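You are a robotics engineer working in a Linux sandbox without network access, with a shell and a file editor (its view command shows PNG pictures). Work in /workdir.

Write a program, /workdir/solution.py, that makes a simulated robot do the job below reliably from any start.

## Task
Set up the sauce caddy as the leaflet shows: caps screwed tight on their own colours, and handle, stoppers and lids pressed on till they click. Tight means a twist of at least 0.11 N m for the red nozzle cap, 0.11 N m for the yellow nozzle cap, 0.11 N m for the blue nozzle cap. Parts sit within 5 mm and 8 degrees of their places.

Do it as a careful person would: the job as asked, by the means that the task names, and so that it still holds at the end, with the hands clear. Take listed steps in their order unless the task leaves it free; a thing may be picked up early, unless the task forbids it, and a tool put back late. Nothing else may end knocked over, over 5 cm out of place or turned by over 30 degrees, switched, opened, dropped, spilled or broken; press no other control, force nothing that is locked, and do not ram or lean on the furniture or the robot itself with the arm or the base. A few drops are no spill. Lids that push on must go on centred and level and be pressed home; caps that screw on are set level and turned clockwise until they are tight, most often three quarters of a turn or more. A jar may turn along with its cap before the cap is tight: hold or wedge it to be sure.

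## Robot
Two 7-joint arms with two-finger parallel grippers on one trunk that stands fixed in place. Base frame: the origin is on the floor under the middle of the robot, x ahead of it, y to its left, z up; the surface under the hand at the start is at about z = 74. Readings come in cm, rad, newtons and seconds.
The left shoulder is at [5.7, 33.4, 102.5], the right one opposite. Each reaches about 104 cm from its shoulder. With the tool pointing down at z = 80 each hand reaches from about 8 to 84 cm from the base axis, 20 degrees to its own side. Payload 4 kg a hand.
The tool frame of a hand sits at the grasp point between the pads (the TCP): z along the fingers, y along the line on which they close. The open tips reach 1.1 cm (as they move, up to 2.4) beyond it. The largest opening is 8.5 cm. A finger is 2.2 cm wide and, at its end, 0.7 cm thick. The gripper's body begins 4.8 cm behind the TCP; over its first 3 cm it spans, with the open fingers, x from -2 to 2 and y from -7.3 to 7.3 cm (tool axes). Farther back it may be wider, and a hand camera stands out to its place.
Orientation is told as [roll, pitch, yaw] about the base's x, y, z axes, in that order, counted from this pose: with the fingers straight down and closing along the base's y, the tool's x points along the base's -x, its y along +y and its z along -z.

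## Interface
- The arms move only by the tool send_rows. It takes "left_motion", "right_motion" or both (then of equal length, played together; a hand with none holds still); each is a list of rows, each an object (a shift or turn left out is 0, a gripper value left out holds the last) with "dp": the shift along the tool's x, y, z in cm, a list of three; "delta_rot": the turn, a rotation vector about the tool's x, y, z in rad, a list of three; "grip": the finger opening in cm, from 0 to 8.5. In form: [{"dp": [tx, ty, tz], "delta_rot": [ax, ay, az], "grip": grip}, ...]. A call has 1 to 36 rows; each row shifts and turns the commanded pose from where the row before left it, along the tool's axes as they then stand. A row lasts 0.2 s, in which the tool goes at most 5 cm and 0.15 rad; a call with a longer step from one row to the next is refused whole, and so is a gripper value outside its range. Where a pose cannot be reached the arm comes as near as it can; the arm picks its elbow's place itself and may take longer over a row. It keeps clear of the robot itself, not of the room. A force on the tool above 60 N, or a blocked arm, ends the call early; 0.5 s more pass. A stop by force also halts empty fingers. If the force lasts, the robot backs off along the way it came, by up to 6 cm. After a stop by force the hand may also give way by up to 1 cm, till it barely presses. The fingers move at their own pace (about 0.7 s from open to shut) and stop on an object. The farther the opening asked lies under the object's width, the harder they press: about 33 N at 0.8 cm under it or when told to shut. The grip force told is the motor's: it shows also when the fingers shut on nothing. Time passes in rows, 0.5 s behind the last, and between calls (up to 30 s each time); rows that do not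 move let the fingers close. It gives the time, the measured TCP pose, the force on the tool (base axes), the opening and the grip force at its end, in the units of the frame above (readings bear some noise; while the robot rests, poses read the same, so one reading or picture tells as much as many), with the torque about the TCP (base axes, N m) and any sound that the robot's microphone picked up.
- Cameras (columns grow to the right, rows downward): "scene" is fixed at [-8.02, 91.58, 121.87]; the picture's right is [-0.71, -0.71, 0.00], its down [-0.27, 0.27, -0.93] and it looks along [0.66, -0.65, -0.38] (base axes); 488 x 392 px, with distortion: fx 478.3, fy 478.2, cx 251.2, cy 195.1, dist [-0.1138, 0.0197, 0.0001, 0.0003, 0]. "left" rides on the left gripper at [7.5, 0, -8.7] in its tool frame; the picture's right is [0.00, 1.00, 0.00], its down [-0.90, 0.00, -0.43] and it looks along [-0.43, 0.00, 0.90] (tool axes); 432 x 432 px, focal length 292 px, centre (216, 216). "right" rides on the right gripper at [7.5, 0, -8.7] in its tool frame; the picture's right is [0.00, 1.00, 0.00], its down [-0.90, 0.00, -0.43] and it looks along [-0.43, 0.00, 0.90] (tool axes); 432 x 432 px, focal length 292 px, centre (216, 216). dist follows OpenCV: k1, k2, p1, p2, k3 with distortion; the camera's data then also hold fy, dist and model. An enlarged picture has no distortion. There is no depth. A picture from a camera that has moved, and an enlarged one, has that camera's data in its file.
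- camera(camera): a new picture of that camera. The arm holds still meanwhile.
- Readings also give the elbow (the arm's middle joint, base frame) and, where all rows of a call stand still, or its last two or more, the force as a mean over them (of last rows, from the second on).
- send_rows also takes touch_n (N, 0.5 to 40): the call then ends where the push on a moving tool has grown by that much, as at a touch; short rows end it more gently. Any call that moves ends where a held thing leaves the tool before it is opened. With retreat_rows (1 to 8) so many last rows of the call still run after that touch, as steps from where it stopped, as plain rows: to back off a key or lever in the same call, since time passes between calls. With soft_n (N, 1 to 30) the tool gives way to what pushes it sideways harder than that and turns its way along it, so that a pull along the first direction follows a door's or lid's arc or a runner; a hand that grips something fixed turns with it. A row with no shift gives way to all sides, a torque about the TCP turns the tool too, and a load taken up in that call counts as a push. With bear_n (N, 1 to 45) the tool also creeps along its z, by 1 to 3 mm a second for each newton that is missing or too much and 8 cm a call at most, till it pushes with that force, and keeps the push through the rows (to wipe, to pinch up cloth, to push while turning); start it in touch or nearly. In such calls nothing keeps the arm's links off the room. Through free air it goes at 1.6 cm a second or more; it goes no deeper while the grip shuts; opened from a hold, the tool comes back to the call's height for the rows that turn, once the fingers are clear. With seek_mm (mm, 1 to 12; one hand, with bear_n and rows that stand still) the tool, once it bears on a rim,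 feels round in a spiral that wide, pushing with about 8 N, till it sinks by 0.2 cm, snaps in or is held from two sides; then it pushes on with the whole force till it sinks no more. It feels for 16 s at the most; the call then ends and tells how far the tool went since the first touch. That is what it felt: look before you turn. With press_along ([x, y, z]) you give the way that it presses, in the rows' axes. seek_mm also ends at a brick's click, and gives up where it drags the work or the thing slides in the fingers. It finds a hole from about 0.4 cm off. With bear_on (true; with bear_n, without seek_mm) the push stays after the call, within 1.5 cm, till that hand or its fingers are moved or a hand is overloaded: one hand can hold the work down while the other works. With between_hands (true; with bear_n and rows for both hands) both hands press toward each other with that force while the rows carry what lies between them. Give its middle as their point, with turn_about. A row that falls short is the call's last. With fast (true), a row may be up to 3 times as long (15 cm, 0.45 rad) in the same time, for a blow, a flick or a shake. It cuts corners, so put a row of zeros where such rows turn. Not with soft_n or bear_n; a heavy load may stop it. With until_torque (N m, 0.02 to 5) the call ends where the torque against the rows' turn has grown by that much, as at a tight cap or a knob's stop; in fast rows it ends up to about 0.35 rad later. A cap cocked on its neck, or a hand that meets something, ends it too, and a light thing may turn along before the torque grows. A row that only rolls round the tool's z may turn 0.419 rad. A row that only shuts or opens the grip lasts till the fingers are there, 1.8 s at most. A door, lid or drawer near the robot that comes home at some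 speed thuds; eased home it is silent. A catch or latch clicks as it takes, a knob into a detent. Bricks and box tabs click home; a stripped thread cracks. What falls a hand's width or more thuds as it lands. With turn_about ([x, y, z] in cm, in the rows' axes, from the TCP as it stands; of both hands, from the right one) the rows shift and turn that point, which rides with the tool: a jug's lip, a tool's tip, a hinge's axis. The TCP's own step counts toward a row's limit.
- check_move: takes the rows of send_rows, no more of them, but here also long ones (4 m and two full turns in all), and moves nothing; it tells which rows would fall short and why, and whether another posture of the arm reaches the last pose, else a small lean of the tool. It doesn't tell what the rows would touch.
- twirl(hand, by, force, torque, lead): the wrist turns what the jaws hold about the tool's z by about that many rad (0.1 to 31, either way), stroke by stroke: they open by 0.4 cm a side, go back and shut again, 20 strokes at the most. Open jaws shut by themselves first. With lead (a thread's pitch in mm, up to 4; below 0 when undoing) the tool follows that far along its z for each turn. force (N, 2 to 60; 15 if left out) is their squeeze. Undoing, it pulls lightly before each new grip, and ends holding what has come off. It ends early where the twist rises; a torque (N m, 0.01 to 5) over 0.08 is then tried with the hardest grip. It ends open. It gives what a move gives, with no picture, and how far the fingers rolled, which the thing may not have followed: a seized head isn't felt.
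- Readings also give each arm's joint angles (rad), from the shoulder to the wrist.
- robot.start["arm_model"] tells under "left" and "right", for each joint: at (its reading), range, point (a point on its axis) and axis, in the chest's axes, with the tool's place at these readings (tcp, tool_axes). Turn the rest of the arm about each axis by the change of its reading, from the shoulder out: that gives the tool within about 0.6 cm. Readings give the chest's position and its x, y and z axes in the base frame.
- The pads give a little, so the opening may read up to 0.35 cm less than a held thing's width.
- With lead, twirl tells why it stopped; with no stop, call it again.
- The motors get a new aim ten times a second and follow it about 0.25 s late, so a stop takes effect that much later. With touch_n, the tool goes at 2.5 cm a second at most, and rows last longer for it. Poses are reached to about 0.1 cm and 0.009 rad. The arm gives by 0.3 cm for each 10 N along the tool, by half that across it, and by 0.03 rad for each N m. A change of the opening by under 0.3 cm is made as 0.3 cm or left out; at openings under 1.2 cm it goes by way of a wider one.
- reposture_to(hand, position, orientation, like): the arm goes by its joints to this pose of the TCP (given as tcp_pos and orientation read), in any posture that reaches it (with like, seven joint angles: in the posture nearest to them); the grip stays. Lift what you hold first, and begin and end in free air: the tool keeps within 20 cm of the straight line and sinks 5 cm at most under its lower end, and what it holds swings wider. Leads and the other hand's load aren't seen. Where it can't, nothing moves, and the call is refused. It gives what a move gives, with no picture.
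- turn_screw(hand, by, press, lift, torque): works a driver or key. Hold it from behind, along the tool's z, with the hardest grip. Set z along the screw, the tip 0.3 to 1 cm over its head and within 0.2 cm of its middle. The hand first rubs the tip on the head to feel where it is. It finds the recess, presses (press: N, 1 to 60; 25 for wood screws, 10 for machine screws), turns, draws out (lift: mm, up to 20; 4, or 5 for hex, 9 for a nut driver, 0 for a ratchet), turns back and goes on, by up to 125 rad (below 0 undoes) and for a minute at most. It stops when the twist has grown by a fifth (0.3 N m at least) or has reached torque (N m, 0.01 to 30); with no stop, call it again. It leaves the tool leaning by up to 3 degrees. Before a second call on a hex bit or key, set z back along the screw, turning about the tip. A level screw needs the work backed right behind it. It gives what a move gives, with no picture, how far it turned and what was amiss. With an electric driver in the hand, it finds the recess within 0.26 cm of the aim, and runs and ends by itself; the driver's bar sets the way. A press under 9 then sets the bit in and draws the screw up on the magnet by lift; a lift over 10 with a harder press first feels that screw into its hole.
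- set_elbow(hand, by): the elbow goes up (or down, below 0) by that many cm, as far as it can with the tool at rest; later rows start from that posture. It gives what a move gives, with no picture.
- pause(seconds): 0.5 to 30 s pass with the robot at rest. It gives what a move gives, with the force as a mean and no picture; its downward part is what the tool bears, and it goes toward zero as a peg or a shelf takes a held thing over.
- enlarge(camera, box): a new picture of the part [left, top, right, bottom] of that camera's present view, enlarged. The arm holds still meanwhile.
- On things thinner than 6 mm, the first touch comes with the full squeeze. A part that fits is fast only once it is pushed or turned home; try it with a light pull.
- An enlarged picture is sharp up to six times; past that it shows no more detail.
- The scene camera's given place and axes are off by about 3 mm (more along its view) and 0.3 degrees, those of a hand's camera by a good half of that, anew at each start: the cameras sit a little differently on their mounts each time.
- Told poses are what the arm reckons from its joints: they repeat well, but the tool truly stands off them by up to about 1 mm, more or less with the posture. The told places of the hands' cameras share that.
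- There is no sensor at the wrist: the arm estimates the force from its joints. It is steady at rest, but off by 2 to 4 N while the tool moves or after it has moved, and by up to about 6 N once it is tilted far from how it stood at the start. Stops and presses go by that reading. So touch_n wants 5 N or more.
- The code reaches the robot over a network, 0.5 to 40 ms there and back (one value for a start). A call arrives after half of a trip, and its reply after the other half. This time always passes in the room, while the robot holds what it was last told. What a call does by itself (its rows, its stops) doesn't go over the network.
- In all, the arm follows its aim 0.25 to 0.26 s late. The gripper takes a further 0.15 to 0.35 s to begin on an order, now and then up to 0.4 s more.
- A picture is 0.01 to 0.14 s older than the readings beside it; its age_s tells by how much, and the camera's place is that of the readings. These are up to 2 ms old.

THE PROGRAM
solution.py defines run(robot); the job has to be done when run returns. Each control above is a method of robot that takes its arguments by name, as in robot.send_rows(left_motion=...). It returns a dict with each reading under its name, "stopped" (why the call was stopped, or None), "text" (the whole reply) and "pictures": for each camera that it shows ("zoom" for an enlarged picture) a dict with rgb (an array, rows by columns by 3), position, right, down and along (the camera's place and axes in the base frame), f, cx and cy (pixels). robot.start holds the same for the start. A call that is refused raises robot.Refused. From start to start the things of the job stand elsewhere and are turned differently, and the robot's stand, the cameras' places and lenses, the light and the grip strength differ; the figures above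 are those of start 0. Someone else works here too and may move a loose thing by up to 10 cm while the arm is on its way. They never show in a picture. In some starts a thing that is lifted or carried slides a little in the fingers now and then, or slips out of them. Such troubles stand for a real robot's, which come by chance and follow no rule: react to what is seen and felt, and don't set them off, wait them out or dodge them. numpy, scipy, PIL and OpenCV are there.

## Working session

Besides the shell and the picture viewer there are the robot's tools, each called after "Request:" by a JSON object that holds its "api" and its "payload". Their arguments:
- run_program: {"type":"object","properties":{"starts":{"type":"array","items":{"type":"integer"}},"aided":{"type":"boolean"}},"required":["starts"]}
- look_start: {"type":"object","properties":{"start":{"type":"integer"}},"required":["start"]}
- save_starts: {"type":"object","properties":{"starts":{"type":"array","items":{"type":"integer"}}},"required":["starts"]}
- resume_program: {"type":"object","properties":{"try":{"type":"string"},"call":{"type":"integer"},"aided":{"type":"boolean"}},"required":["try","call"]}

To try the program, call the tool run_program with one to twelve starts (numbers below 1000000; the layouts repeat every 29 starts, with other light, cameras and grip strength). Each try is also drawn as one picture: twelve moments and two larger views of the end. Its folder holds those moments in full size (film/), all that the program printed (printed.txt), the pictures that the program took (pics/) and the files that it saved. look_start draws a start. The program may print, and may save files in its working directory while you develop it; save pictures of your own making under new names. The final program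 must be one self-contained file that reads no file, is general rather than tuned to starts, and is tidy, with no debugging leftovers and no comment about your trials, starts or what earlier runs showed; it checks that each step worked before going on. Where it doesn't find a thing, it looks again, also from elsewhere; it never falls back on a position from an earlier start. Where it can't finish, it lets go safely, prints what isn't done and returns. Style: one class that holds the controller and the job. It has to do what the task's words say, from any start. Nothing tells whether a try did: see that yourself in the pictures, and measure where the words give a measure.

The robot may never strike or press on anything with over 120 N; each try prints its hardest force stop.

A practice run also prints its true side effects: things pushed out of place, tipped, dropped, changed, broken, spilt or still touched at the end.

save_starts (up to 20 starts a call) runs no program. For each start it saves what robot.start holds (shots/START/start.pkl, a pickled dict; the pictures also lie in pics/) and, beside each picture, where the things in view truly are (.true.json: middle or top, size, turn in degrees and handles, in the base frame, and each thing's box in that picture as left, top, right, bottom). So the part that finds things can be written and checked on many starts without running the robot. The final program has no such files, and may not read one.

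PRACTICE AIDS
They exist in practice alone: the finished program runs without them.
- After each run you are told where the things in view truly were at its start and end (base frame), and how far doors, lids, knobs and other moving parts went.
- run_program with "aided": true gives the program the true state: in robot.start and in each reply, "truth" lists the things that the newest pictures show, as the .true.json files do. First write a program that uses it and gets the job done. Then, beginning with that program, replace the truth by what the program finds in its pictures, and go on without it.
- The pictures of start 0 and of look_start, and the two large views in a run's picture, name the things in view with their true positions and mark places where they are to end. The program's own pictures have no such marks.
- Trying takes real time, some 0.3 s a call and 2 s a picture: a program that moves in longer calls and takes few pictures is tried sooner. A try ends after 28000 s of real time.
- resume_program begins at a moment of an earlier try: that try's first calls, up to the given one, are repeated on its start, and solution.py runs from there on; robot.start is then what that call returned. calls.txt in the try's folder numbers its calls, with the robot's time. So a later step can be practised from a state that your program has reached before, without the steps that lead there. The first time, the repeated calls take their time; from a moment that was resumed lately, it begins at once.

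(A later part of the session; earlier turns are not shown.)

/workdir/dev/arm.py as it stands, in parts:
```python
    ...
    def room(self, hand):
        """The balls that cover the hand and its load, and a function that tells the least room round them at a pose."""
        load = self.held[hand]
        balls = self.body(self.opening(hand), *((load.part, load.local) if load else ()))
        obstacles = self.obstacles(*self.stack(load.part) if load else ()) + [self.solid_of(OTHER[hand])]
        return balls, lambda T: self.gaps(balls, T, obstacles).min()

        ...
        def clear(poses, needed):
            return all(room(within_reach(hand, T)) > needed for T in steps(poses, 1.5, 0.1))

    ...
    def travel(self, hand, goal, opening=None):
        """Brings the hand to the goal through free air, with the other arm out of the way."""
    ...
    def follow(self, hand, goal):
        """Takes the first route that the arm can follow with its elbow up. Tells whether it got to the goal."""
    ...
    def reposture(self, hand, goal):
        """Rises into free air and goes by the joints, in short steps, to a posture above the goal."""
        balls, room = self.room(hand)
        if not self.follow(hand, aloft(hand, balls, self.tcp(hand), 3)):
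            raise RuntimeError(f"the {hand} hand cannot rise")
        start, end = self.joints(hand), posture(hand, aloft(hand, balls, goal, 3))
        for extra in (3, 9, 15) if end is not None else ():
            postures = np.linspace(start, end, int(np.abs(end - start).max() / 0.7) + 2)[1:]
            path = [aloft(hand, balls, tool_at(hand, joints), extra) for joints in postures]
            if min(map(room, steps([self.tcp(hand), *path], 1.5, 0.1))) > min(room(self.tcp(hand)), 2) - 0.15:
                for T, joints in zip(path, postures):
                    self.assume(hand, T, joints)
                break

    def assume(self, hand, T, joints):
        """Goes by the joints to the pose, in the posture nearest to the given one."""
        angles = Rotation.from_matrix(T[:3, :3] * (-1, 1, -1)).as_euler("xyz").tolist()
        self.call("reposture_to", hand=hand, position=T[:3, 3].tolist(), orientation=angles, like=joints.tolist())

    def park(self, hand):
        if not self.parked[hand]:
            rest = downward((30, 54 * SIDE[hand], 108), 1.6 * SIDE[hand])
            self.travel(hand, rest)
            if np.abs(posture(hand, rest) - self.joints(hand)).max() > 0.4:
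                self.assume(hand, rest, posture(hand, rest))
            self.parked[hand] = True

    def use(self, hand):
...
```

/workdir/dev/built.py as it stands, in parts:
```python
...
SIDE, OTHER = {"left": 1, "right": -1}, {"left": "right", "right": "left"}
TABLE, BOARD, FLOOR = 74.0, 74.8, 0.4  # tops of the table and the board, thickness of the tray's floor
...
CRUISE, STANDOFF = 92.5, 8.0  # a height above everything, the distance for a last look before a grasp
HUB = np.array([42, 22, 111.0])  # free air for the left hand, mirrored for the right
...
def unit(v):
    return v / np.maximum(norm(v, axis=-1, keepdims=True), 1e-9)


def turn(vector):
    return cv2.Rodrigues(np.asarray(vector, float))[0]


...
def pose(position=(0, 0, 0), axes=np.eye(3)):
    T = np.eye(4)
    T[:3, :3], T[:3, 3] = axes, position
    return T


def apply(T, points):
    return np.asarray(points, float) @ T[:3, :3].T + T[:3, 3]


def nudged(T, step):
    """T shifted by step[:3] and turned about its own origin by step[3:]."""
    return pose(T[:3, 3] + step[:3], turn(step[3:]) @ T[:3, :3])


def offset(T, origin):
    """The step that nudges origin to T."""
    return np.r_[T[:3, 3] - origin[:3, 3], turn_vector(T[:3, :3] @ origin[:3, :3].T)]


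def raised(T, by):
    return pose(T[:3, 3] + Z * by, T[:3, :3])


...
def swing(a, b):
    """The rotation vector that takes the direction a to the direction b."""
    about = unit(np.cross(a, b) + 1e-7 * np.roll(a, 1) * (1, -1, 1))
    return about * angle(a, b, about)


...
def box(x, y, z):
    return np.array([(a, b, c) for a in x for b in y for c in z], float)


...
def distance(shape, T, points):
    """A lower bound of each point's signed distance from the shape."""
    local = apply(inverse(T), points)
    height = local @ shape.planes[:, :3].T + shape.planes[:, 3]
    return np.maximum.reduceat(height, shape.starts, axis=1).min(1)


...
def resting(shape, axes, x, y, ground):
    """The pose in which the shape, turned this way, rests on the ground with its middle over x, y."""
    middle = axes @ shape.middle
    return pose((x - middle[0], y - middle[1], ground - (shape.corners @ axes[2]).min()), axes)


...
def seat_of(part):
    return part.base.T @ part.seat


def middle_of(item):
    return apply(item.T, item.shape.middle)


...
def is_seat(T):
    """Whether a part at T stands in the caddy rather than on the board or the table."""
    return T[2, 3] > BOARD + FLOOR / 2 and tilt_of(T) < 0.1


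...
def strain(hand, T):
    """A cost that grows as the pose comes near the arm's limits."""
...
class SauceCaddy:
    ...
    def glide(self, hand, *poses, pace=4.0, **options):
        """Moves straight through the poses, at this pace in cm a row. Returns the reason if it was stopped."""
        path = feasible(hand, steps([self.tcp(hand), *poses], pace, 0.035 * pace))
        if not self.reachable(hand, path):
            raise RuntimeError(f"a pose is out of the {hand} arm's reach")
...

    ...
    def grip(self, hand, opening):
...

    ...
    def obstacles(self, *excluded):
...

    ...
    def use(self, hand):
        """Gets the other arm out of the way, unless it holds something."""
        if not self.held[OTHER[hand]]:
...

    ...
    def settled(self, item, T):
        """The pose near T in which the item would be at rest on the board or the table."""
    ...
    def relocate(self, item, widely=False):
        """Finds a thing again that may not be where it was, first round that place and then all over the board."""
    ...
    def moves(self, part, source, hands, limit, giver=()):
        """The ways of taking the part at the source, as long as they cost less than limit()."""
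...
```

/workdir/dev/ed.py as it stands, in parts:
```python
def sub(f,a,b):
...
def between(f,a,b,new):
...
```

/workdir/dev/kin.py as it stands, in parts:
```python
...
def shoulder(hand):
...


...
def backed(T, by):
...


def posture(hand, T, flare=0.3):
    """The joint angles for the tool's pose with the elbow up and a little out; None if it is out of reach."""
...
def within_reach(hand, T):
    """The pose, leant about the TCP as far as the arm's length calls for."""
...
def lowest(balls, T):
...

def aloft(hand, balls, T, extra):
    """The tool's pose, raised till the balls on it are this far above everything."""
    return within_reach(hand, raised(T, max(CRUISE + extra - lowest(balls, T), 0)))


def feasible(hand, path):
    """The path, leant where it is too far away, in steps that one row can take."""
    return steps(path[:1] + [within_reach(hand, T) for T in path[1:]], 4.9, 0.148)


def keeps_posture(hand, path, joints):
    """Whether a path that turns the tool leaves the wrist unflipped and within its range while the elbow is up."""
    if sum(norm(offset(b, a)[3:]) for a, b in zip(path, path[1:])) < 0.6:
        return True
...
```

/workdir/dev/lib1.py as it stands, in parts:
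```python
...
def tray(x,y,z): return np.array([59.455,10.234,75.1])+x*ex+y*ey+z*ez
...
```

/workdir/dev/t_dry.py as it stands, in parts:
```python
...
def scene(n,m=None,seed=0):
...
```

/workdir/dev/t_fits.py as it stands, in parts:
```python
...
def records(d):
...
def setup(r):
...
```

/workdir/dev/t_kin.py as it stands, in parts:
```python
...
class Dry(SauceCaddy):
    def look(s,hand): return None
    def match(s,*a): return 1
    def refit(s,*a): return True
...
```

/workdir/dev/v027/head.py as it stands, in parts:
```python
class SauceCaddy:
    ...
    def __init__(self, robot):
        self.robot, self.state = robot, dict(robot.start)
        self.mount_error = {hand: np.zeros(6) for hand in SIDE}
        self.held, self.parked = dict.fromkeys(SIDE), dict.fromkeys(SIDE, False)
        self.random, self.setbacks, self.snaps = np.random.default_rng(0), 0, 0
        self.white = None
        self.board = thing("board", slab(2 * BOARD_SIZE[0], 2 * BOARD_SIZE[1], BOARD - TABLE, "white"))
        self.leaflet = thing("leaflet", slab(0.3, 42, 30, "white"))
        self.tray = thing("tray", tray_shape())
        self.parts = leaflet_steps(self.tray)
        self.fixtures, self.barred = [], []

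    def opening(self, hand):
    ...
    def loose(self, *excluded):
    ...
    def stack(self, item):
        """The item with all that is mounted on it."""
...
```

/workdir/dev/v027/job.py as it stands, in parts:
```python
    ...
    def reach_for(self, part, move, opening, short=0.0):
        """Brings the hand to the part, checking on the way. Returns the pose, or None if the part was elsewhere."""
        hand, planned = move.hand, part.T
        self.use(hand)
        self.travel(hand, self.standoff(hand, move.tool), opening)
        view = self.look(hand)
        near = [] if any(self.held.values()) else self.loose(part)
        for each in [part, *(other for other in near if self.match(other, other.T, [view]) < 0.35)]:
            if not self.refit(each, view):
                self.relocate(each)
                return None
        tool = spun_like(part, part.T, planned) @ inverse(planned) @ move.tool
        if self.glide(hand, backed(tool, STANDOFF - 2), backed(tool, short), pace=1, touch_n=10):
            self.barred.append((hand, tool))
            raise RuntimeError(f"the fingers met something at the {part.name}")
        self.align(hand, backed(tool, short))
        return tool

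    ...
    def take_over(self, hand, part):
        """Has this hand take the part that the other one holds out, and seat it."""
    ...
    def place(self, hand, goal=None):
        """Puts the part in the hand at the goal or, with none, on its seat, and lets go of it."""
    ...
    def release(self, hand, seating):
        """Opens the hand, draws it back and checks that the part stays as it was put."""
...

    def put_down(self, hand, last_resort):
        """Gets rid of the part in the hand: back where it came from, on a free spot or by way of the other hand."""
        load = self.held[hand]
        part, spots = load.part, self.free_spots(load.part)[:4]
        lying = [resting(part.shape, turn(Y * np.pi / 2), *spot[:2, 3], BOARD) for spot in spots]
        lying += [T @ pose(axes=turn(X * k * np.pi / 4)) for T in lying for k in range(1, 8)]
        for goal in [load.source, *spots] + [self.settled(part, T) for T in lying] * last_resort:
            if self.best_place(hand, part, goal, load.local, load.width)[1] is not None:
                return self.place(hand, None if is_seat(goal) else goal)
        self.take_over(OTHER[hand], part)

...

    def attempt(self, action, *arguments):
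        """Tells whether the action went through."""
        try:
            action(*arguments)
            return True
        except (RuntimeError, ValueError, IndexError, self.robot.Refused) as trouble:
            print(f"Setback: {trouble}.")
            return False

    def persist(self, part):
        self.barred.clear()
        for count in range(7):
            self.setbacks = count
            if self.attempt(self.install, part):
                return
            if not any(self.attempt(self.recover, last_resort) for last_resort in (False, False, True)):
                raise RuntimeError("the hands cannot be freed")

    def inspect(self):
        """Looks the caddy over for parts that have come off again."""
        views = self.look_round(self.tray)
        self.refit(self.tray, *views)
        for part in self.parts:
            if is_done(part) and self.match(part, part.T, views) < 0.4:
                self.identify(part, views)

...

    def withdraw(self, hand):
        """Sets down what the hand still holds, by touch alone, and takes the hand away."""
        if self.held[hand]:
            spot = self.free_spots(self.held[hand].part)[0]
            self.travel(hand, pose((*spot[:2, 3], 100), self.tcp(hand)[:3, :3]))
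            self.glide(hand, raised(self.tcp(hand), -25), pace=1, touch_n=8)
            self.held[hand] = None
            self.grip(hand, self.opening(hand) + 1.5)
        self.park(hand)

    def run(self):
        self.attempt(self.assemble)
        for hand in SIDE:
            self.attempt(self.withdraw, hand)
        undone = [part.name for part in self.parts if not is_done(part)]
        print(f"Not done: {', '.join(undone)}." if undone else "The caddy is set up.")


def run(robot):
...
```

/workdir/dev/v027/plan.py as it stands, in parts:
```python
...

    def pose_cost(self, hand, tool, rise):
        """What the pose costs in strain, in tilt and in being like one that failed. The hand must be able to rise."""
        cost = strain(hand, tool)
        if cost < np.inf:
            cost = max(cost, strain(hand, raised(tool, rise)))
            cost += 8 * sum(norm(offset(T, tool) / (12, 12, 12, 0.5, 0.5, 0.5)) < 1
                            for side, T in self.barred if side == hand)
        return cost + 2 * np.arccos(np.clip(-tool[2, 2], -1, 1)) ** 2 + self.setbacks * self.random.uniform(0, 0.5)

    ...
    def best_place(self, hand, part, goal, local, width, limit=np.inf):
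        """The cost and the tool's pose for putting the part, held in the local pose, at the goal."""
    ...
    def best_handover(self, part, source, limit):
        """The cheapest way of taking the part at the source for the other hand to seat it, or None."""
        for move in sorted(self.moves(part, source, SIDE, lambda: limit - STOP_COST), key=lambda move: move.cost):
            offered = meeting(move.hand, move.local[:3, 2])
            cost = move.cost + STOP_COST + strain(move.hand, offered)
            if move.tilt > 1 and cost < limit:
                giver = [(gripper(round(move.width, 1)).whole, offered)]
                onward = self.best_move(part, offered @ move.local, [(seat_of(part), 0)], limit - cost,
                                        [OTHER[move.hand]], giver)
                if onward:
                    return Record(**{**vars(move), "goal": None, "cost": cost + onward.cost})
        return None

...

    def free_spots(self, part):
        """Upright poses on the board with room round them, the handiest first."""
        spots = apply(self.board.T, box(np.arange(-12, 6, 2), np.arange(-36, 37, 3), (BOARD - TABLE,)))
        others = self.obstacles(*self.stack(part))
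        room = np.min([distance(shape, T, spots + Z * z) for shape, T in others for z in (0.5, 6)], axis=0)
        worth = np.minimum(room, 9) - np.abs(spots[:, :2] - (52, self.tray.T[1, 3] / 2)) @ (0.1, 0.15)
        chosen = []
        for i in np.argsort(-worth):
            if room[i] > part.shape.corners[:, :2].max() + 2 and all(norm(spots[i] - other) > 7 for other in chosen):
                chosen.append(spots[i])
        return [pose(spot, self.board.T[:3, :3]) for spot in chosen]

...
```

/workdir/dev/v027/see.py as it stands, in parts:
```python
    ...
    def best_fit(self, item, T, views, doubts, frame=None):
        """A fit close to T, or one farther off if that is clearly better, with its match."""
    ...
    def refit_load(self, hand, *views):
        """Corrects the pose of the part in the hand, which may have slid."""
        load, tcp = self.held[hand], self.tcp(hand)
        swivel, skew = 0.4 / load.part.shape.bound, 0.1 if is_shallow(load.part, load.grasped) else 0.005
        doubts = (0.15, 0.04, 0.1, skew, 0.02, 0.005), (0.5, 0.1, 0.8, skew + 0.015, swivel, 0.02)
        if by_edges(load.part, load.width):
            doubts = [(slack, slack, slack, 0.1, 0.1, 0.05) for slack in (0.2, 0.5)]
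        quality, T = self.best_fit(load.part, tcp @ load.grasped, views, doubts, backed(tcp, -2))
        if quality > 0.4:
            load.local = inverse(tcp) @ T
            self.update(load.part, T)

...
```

```bash
cd /workdir/dev && cat > _e.py <<'E'
from ed import *
between('kin.py','def aloft(','def feasible(','''def aloft(hand, balls, T, extra):
    """The tool's pose, raised till the balls on it are this far above everything and leant as the arm calls for."""
    T = within_reach(hand, raised(T, max(CRUISE + extra - lowest(balls, T), 0)))
    lean = np.r_[0, 0, 0, 0.05 * unit(swing(T[:3, 2], unit(T[:3, 3] - shoulder(hand))))]
    for _ in range(12):
        joints = posture(hand, T)
        if joints is None or joints[5] < 1.98:
            break
        T = nudged(T, lean)
    return T


''')
sub('arm.py','''        balls, room = self.room(hand)
        if not self.follow(hand, aloft(hand, balls, self.tcp(hand), 3)):
            raise''','''        (balls, room), hub = self.room(hand), pose(HUB * (1, SIDE[hand], 1), self.tcp(hand)[:3, :3])
        if not (self.follow(hand, aloft(hand, balls, self.tcp(hand), 3)) or self.follow(hand, hub)):
            raise''')
sub('arm.py','''            self.travel(hand, rest)
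            if np.abs(posture(hand, rest) - self.joints(hand)).max() > 0.4:
                self.assume(hand, rest, posture(hand, rest))
            self.parked[hand] = True
''','''            self.travel(hand, rest)
            self.parked[hand] = True
            if np.abs(posture(hand, rest) - self.joints(hand)).max() > 0.4:
                self.assume(hand, rest, posture(hand, rest))
''')
sub('see.py','''        """Corrects the pose of the part in the hand, which may have slid."""
        load, tcp = self.held[hand], self.tcp(hand)
''','''        """Corrects the pose of the part in the hand, which may have slid or swung round between the pads."""
        load, tcp = self.held[hand], self.tcp(hand)
''')
sub('see.py','''        quality, T = self.best_fit(load.part, tcp @ load.grasped, views, doubts, backed(tcp, -2))
''','''        pads = backed(tcp, -2)
        quality, T = self.best_fit(load.part, tcp @ load.grasped, views, doubts, pads)
        if quality < 0.45 and load.part.base is self.tray:
            for by in np.linspace(-1.4, 1.4, 12):
                swung = pads @ pose(axes=turn(Y * by)) @ inverse(pads) @ tcp @ load.grasped
                fit = self.best_fit(load.part, swung, views, doubts, pads)
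                quality, T = fit if fit[0] > max(quality, 0.65) else (quality, T)
''')
E
python3 _e.py && python3 build.py && cat t_fits.py | head -40 && cat > t_swing.py <<'E'
"""refit_load on recorded views: as recorded, and with the belief swung round"""
import sys; sys.path.insert(0,'/workdir/dev')
from t_fits import *
import glob
from multiprocessing import Pool
def one(d):
    o=[];rng=np.random.default_rng(1)
    for r in records(d):
        if r['kind']!='refit_load': continue
        c,v,p=setup(r); h=r['arg']; l=c.held[h]
        if p.base is not c.tray: continue
        g=l.grasped; bf=c.best_fit; Q=[]
        c.best_fit=lambda *a:(Q.append(bf(*a)),Q[-1])[1]
        c.refit_load(h,v); ref=l.local; q0=Q[0][0]
        if len(Q)>1: o.append(('low',d[-12:],r['call'],p.name,round(q0,2),round(max(q for q,_ in Q),2),round(norm(offset(ref,g)[3:]),2)))
        elif rng.random()<.2:
            P=pose(Z*1); l.grasped=l.local=P@pose(axes=turn(Y*rng.uniform(.5,1.1)*rng.choice([-1,1])))@inverse(P)@g; Q.clear(); c.refit_load(h,v); e=offset(l.local,ref)
            o.append(('ok' if norm(e[:3])<.8 and norm(e[3:])<.12 else 'nan' if Q[0][0]==.5 else 'miss' if len(Q)>1 else 'stuck',p.name.split()[-1]))
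    return o
if __name__=='__main__':
    from collections import Counter
    R=sum(Pool(4).map(one,sorted(sum([glob.glob(f'/workdir/runs/{a}*') for a in sys.argv[1:]],[]))),[])
    for r in R:
        if r[0]=='low': print(*r)
    print(sorted(Counter(r for r in R if r[0]!='low').items()))
E
time python3 t_swing.py 030 026
```

```text
1963 lines
"""replays recorded close views: t_fits.py RUNDIR..."""
import sys,pickle,time,re; sys.path.insert(0,'/workdir/dev')
from built import *
from trace_tools import NAMES
import dv
def records(d):
    with open(d+'/fits.pkl','rb') as f:
        while True:
            try: r=pickle.load(f)
            except EOFError: return
            r['dir']=d; yield r
C=None
def setup(r):
    global C
    if C is None: C=SauceCaddy(Record(start={})); C.byname={t.name:t for t in(C.board,C.leaflet,C.tray,*C.parts)}
    c=C; c.state=dict(r['state'])
    for k,v in r['things'].items(): vars(c.byname[k]).update({a:b for a,b in v.items() if a!='holds'})
    c.held={h:l and Record(**{**l,'part':c.byname[l['part']]}) for h,l in r['held'].items()}
    rgb=cv2.imdecode(r['png'],1); v=Record(**r['view'],rgb=rgb,image=(rgb/r['white']).astype(np.float32))
    v.hands=[(gripper(round(c.opening(v.hand),1)),v.told@inverse(MOUNT)),c.solid_of(OTHER[v.hand])]
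    p=c.held[r['arg']].part if r['kind']=='refit_load' else c.root(c.byname[r['arg']])
    return c,v,p
def true_of(r,p):
    ts=[t for t in r['truth'] if t['name']==NAMES.get(p.name) or ('divider' in p.name and 'divider' in t['name'])]
    return min(ts,key=lambda t:norm(middle_of(p)-t['centre'])) if ts else None
def error(r,p):
    t=true_of(r,p)
    return np.r_[middle_of(p)-t['centre'],np.degrees(tilt_of(p.T))-t['tilt']] if t else np.full(4,np.nan)
def show(c,v,p,scale=2,crop=None):
    im=cv2.resize(v.rgb,None,fx=scale,fy=scale,interpolation=cv2.INTER_CUBIC); im=(255*(im/255.)**.75).astype(np.uint8); U=[]
    for e in c.edges(p,p.T,[v],0.2):
        for u,k in zip(project(v,e.points),e.confirmed):
            U.append(u); cv2.circle(im,tuple((((u+.5)*scale-.5)*16).astype(int)),20,(255,255,0) if k>.5 else (255,0,255),-1,cv2.LINE_AA,4)
    if crop and U:
        m=((np.min(U,0)+np.max(U,0))/2*scale).astype(int).clip(crop//2,432*scale-crop//2); im=im[m[1]-crop//2:m[1]+crop//2,m[0]-crop//2:m[0]+crop//2]
    return np.ascontiguousarray(im)
def run1(r):
    c,v,p=setup(r); before=error(r,p); ok=c.refit(p,v); return c,v,p,ok,before,error(r,p),c.match(p,p.T,[v])
if __name__=='__main__':
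    G={}multiprocessing.pool.RemoteTraceback: 
"""
Traceback (most recent call last):
  File "/workdir/dev/t_swing.py", line 14, in one
    c.refit_load(h,v); ref=l.local; q0=Q[0][0]
    ~~~~~~~~~~~~^^^^^
  File "/workdir/dev/built.py", line 1289, in refit_load
    quality, T = self.best_fit(load.part, tcp @ load.grasped, views, doubts, pads)
                 ~~~~~~~~~~~~~^^^^^^^^^^^^^^^^^^^^^^^^^^^^^^^^^^^^^^^^^^^^^^^^^^^^
  File "/workdir/dev/t_swing.py", line 13, in <lambda>
    c.best_fit=lambda *a:(Q.append(bf(*a)),Q[-1])[1]
                                   ~~^^^^
  File "/workdir/dev/t_swing.py", line 13, in <lambda>
    c.best_fit=lambda *a:(Q.append(bf(*a)),Q[-1])[1]
                                   ~~^^^^
  File "/workdir/dev/t_swing.py", line 13, in <lambda>
    c.best_fit=lambda *a:(Q.append(bf(*a)),Q[-1])[1]
                                   ~~^^^^
RecursionError: maximum recursion depth exceeded
"""

The above exception was the direct cause of the following exception:

Traceback (most recent call last):
  File "/workdir/dev/t_swing.py", line 22, in <module>
    R=sum(Pool(4).map(one,sorted(sum([glob.glob(f'/workdir/runs/{a}*') for a in sys.argv[1:]],[]))),[])
          ~~~~~~~~~~~^^^^^^^^^^^^^^^^^^^^^^^^^^^^^^^^^^^^^^^^^^^^^^^^^^^^^^^^^^^^^^^^^^^^^^^^^^^^^^
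RecursionError: maximum recursion depth exceeded

real	0m1.319s
user	0m2.227s
sys	0m0.110s
```

```bash
cd /workdir/dev && sed -i 's/bf=c.best_fit;/bf=lambda *a:SauceCaddy.best_fit(c,*a);/' t_swing.py && time python3 t_swing.py 030 026 025 024 2>&1 | tail -40
```

```text
[(('miss', 'bottle'), 27), (('miss', 'jar'), 4), (('miss', 'shaker'), 7), (('nan', 'divider'), 2), (('ok', 'bottle'), 172), (('ok', 'divider'), 2), (('ok', 'jar'), 26), (('ok', 'shaker'), 5), (('stuck', 'divider'), 41), (('stuck', 'handle'), 9), (('stuck', 'jar'), 3), (('stuck', 'shaker'), 22)]
real	2m37.535s
user	5m9.558s
sys	0m1.374s
```

```bash
cd /workdir/dev && cat > _e.py <<'E'
from ed import *
sub('head.py','self.fixtures, self.barred = [], []','self.fixtures, self.barred, self.sought = [], [], []')
sub('job.py','''        near = [] if any(self.held.values()) else self.loose(part)
        for each in [part, *(other for other in near if self.match(other, other.T, [view]) < 0.35)]:
            if not self.refit(each, view):
                self.relocate(each)
''','''        near = [other for other in self.loose(part, *self.sought)
                if norm(middle_of(other) - middle_of(part)) < 30 and not any(self.held.values())]
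        for each in [part, *(other for other in near if self.match(other, other.T, [view]) < 0.35)]:
            if not self.refit(each, view):
                self.sought.append(each)
                self.relocate(each)
''')
sub('plan.py','''    def pose_cost(self, hand, tool, rise):''','''    def distrust(self, hand, tool):
        """A cost for each failed pose of the hand that is like this one."""
        failed = [T for side, T in self.barred if side == hand]
        return 8 * sum(norm(offset(T, tool) / (12, 12, 12, 0.5, 0.5, 0.5)) < 1 for T in failed)

    def pose_cost(self, hand, tool, rise):''')
sub('plan.py','''            cost = max(cost, strain(hand, raised(tool, rise)))
            cost += 8 * sum(norm(offset(T, tool) / (12, 12, 12, 0.5, 0.5, 0.5)) < 1
                            for side, T in self.barred if side == hand)
''','''            cost = max(cost, strain(hand, raised(tool, rise))) + self.distrust(hand, tool)
''')
sub('plan.py','STOP_COST + strain(move.hand, offered)','STOP_COST + strain(move.hand, offered) + self.distrust(move.hand, offered)')
sub('plan.py','''    def free_spots(self, part):
        """Upright poses on the board with room round them, the handiest first."""
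        spots = apply(self.board.T, box(np.arange(-12, 6, 2), np.arange(-36, 37, 3), (BOARD - TABLE,)))
        others = self.obstacles(*self.stack(part))
''','''    def board_spots(self):
        return apply(self.board.T, box(np.arange(-12, 6, 2), np.arange(-36, 37, 3), (BOARD - TABLE,)))

    def free_spots(self, part):
        """Upright poses on the board with room round them, the handiest first."""
        spots, others = self.board_spots(), self.obstacles(*self.stack(part))
''')
between('job.py','    def put_down(self','    def attempt(self','''    def put_down(self, hand, failures):
        """Gets rid of the part in the hand: back where it came from, on a free spot or by way of the other hand.

        Once that has failed twice, the part may end up lying.
        """
        load = self.held[hand]
        part, spots = load.part, self.free_spots(load.part)[:4]
        lying = [resting(part.shape, turn(Y * np.pi / 2), *spot[:2, 3], BOARD) for spot in spots if failures == 2]
        lying = [self.settled(part, T @ pose(axes=turn(X * k * np.pi / 4))) for k in range(8) for T in lying]
        for goal in [load.source, *spots, *lying] if failures < 3 else ():
            if self.best_place(hand, part, goal, load.local, load.width)[1] is not None:
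                return self.place(hand, None if is_seat(goal) else goal)
        return self.take_over(OTHER[hand], part) if failures < 2 else self.set_down(hand)

    def set_down(self, hand):
        """Lowers the part in the hand, as it is held and by touch alone, where there is most room, and lets go."""
        tcp, (balls, room) = self.tcp(hand), self.room(hand)
        foot = *middle_of(self.held[hand].part)[:2], lowest(balls, tcp) - 2
        low = max((pose(spot - foot) @ tcp for spot in self.board_spots()),
                  key=lambda T: room(T) - min(self.pose_cost(hand, T, 0), 40) / 4)
        self.travel(hand, within_reach(hand, raised(low, 8)))
        self.glide(hand, raised(low, -5), pace=1, touch_n=8)
        self.release(hand, False)

    def recover(self, failures):
        """Draws the hands clear and puts down what they hold."""
        for hand in SIDE:
            if not self.held[hand] and not self.parked[hand] and self.tcp(hand)[2, 3] < 100:
                self.grip(hand, self.opening(hand) + 0.6)
                self.glide(hand, backed(self.tcp(hand), 6), pace=1.5)
        for hand in SIDE:
            if self.held[hand]:
                self.use(hand)
                if self.tcp(hand)[2, 3] < 95:
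                    self.follow(hand, within_reach(hand, raised(self.tcp(hand), 5)))
                self.refit_load(hand, self.look(hand))
                self.put_down(hand, failures)

''')
between('job.py','    def persist(self','    def inspect(self','''    def persist(self, part):
        """Tries again and again to install the part, unless it stays lost."""
        self.barred, self.sought, searches = [], [], 0
        for count in range(7):
            self.setbacks = count
            if searches == 3 or self.attempt(self.install, part):
                return
            if not any(self.attempt(self.recover, failures) for failures in range(5)) and any(self.held.values()):
                raise RuntimeError("the hands cannot be freed")
            searches += part.lost

''')
between('job.py','    def withdraw(self','        undone = [','''    def run(self):
        self.attempt(self.assemble)
        for hand in SIDE:
            if self.held[hand]:
                self.attempt(self.set_down, hand)
            self.attempt(self.park, hand)
''')
E
python3 _e.py && python3 build.py && python3 lint.py; sed -n '70,200p' t_kin.py | cut -c1-260; grep -n "^def " t_dry.py
```

```text
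1980 lines
unused globals ['y']
unused methods set()
long lines 0 120
    def clearest(s,*a): return [1]
    def survey(s): s.overview([],0)
    def check_hole(s,p):
        try: super().check_hole(p)
        except AttributeError: pass
    def close_on(s,h,p,w):
        s.robot.stop[h]=w; r=super().close_on(h,p,w); s.robot.stop[h]=0; return r
    def persist(s,p): s.robot.tag=p.name; super().persist(p)
    def reposture(s,h,like): s.notes.append(f'R:{s.robot.tag}'+'*'*bool(s.held[h])); super().reposture(h,like)
    def attempt(s,action,*a):
        try: action(*a); return True
        except (RuntimeError,Fake.Refused) as e:
            import traceback; s.notes.append(f'!{s.robot.tag}: {e} '+'>'.join(f.name for f in traceback.extract_tb(e.__traceback__)[2:])); return False
def make(c):
    d=Dry(Fake(c.robot.start)); d.notes=[]
    for k in('board','tray','leaflet','parts','fixtures'): setattr(d,k,getattr(c,k))
    return d
if __name__=='__main__':
    for a in sys.argv[1:]:
        t=time.time(); d=make(scene(*map(int,a.split(':')))); built.print=lambda s:'Not' in s and d.notes.append(s); d.run(); print(a,'%.0fs'%(time.time()-t),d.robot.n,'elbow',d.robot.low,' | '.join(d.notes),flush=True)
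7:def P(T): return '[%.0f %.0f %.0f|t%.0f y%.0f]'%(*T[:3,3],np.degrees(min(tilt_of(T),np.pi-tilt_of(T))),np.degrees(np.arctan2(-T[0,1],T[1,1])))
8:def nm(c,p):
12:def scene(n,m=None,seed=0):
30:def dry(c,tag,thr=4):
```

```bash
cd /workdir/dev && python3 - <<'E'
from ed import *
sub('job.py','searches += part.lost','searches += part.lost or part.base.lost')
E
python3 build.py; sed -n 12,29p t_dry.py | cut -c1-240; cat > t_clear.py <<'E'
from t_dry import *
from multiprocessing import Pool
def one(n):
    try: c=scene(n)
    except Exception as e: return f'{n} {e!r}'
    tall=[(p.shape,seat_of(p.base)@p.seat) for p in c.parts if p.fastening=='screw']+[(p.shape,seat_of(p)) for p in c.parts[:6]]
    o=[]
    for p in c.parts[3:]:
        d=distance(c.tray.shape,c.tray.T,[middle_of(p)])[0]
        if d<10:
            a,b=(min((m.cost for m in c.moves(p,p.T,SIDE,lambda:12,g)),default=99) for g in((),tall))
            if b>a+.7: o.append(f'{p.name} d{d:.1f} {a:.1f}->{b:.1f}')
    return f'{n} '+'; '.join(o) if o else ''
print(*filter(None,Pool(4).map(one,range(29))),sep='\n')
E
time python3 t_clear.py
```

```text
1980 lines
def scene(n,m=None,seed=0):
    rng=np.random.default_rng(seed); S0=dv.station(n); S=dv.station(n if m is None else m); M=S@inverse(S0); t=truth(n)
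    c=SauceCaddy(Record(start=pickle.load(open(f'/workdir/shots/{n}/start.pkl','rb'))))
    c.board.T=S@pose((-7,26.5,74)); c.tray.T=S@pose((-5,26.5,BOARD)); c.leaflet.T=S@pose((13.5,26.5,74.5),turn(Y*np.pi/6))
    divs=[v for k,v in t.items() if 'divider' in k]
    for p in c.parts:
        v=divs.pop() if 'divider' in p.name else t.get(NAMES[p.name]) if p.name in NAMES else None
        if v is None: continue
        xy=apply(M,v['centre']); axes=S[:3,:3]
        if v['tilt']>45: 
            o=[c.beyond_board(xy+w)-c.beyond_board(xy-w) for w in(X,Y)]
            axes=turn(Z*(np.arctan2(o[1],o[0])+rng.normal(0,0.02 if 'stopper' in p.name else 0.3)))@turn(Y*np.pi/2)
        elif v['tilt']>8: axes=(c.edge_lean(p,xy) or [np.eye(3)])[0]
        p.T=c.settled(p,resting(p.shape,axes,*xy[:2],BOARD))
    c.fixtures=[(STAND,c.leaflet.T),(NEIGHBOURS,c.board.T)]+[(CLIPS[p.shape is HANDLE],p.T) for p in c.parts[:3]]
    for p in c.parts:
        if p.T is None: p.T=c.free_spots(p)[-1]
    return c
3 red stopper d3.7 0.0->0.8
6 red stopper d4.4 0.0->0.8
7 yellow cap d4.0 0.0->0.8
16 red stopper d3.4 0.0->0.8
25 red stopper d3.6 0.4->99.0
26 red stopper d4.6 0.0->0.8
28 yellow cap d3.4 0.0->1.3
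real	5m56.209s
user	11m35.359s
sys	0m0.293s
```

```bash
cd /workdir/dev; ls; cat opt.json; wc -l core.py parts.py kin.py head.py arm.py see.py plan.py job.py
```

```text
__pycache__
_e.py
arm.py
build.py
built.py
core.py
dv.py
e1.py
ed.py
ends.py
exp_a.py
exp_b.py
exp_c.py
good_015.py
head.py
job.py
kin.py
layouts.py
lg.py
lib0.py
lib1.py
lint.py
offs.py
opt.json
parts.py
pic.py
pics.py
plan.py
rep.py
see.py
see_old.txt
seg.py
seq.py
sheet.py
survey0.py
t_all.py
t_case.py
t_casekin.py
t_clear.py
t_click.py
t_cmp.py
t_drag.py
t_drop.py
t_dry.py
t_fits.py
t_held.py
t_hole.py
t_kin.py
t_leaf.py
t_lying.py
t_off.py
t_plan.py
t_round.py
t_seek.py
t_stop.py
t_survey.py
t_swing.py
t_tune.py
t_why.py
tail.py
trace_tools.py
v.py
v018
v020
v024
v025
v026
v027
vis0.py
{"draw":0,"setbacks":10,"exp":"exp_c.py"}
   459 core.py
   115 parts.py
   172 kin.py
    53 head.py
   171 arm.py
   368 see.py
   242 plan.py
   399 job.py
  1979 total
```

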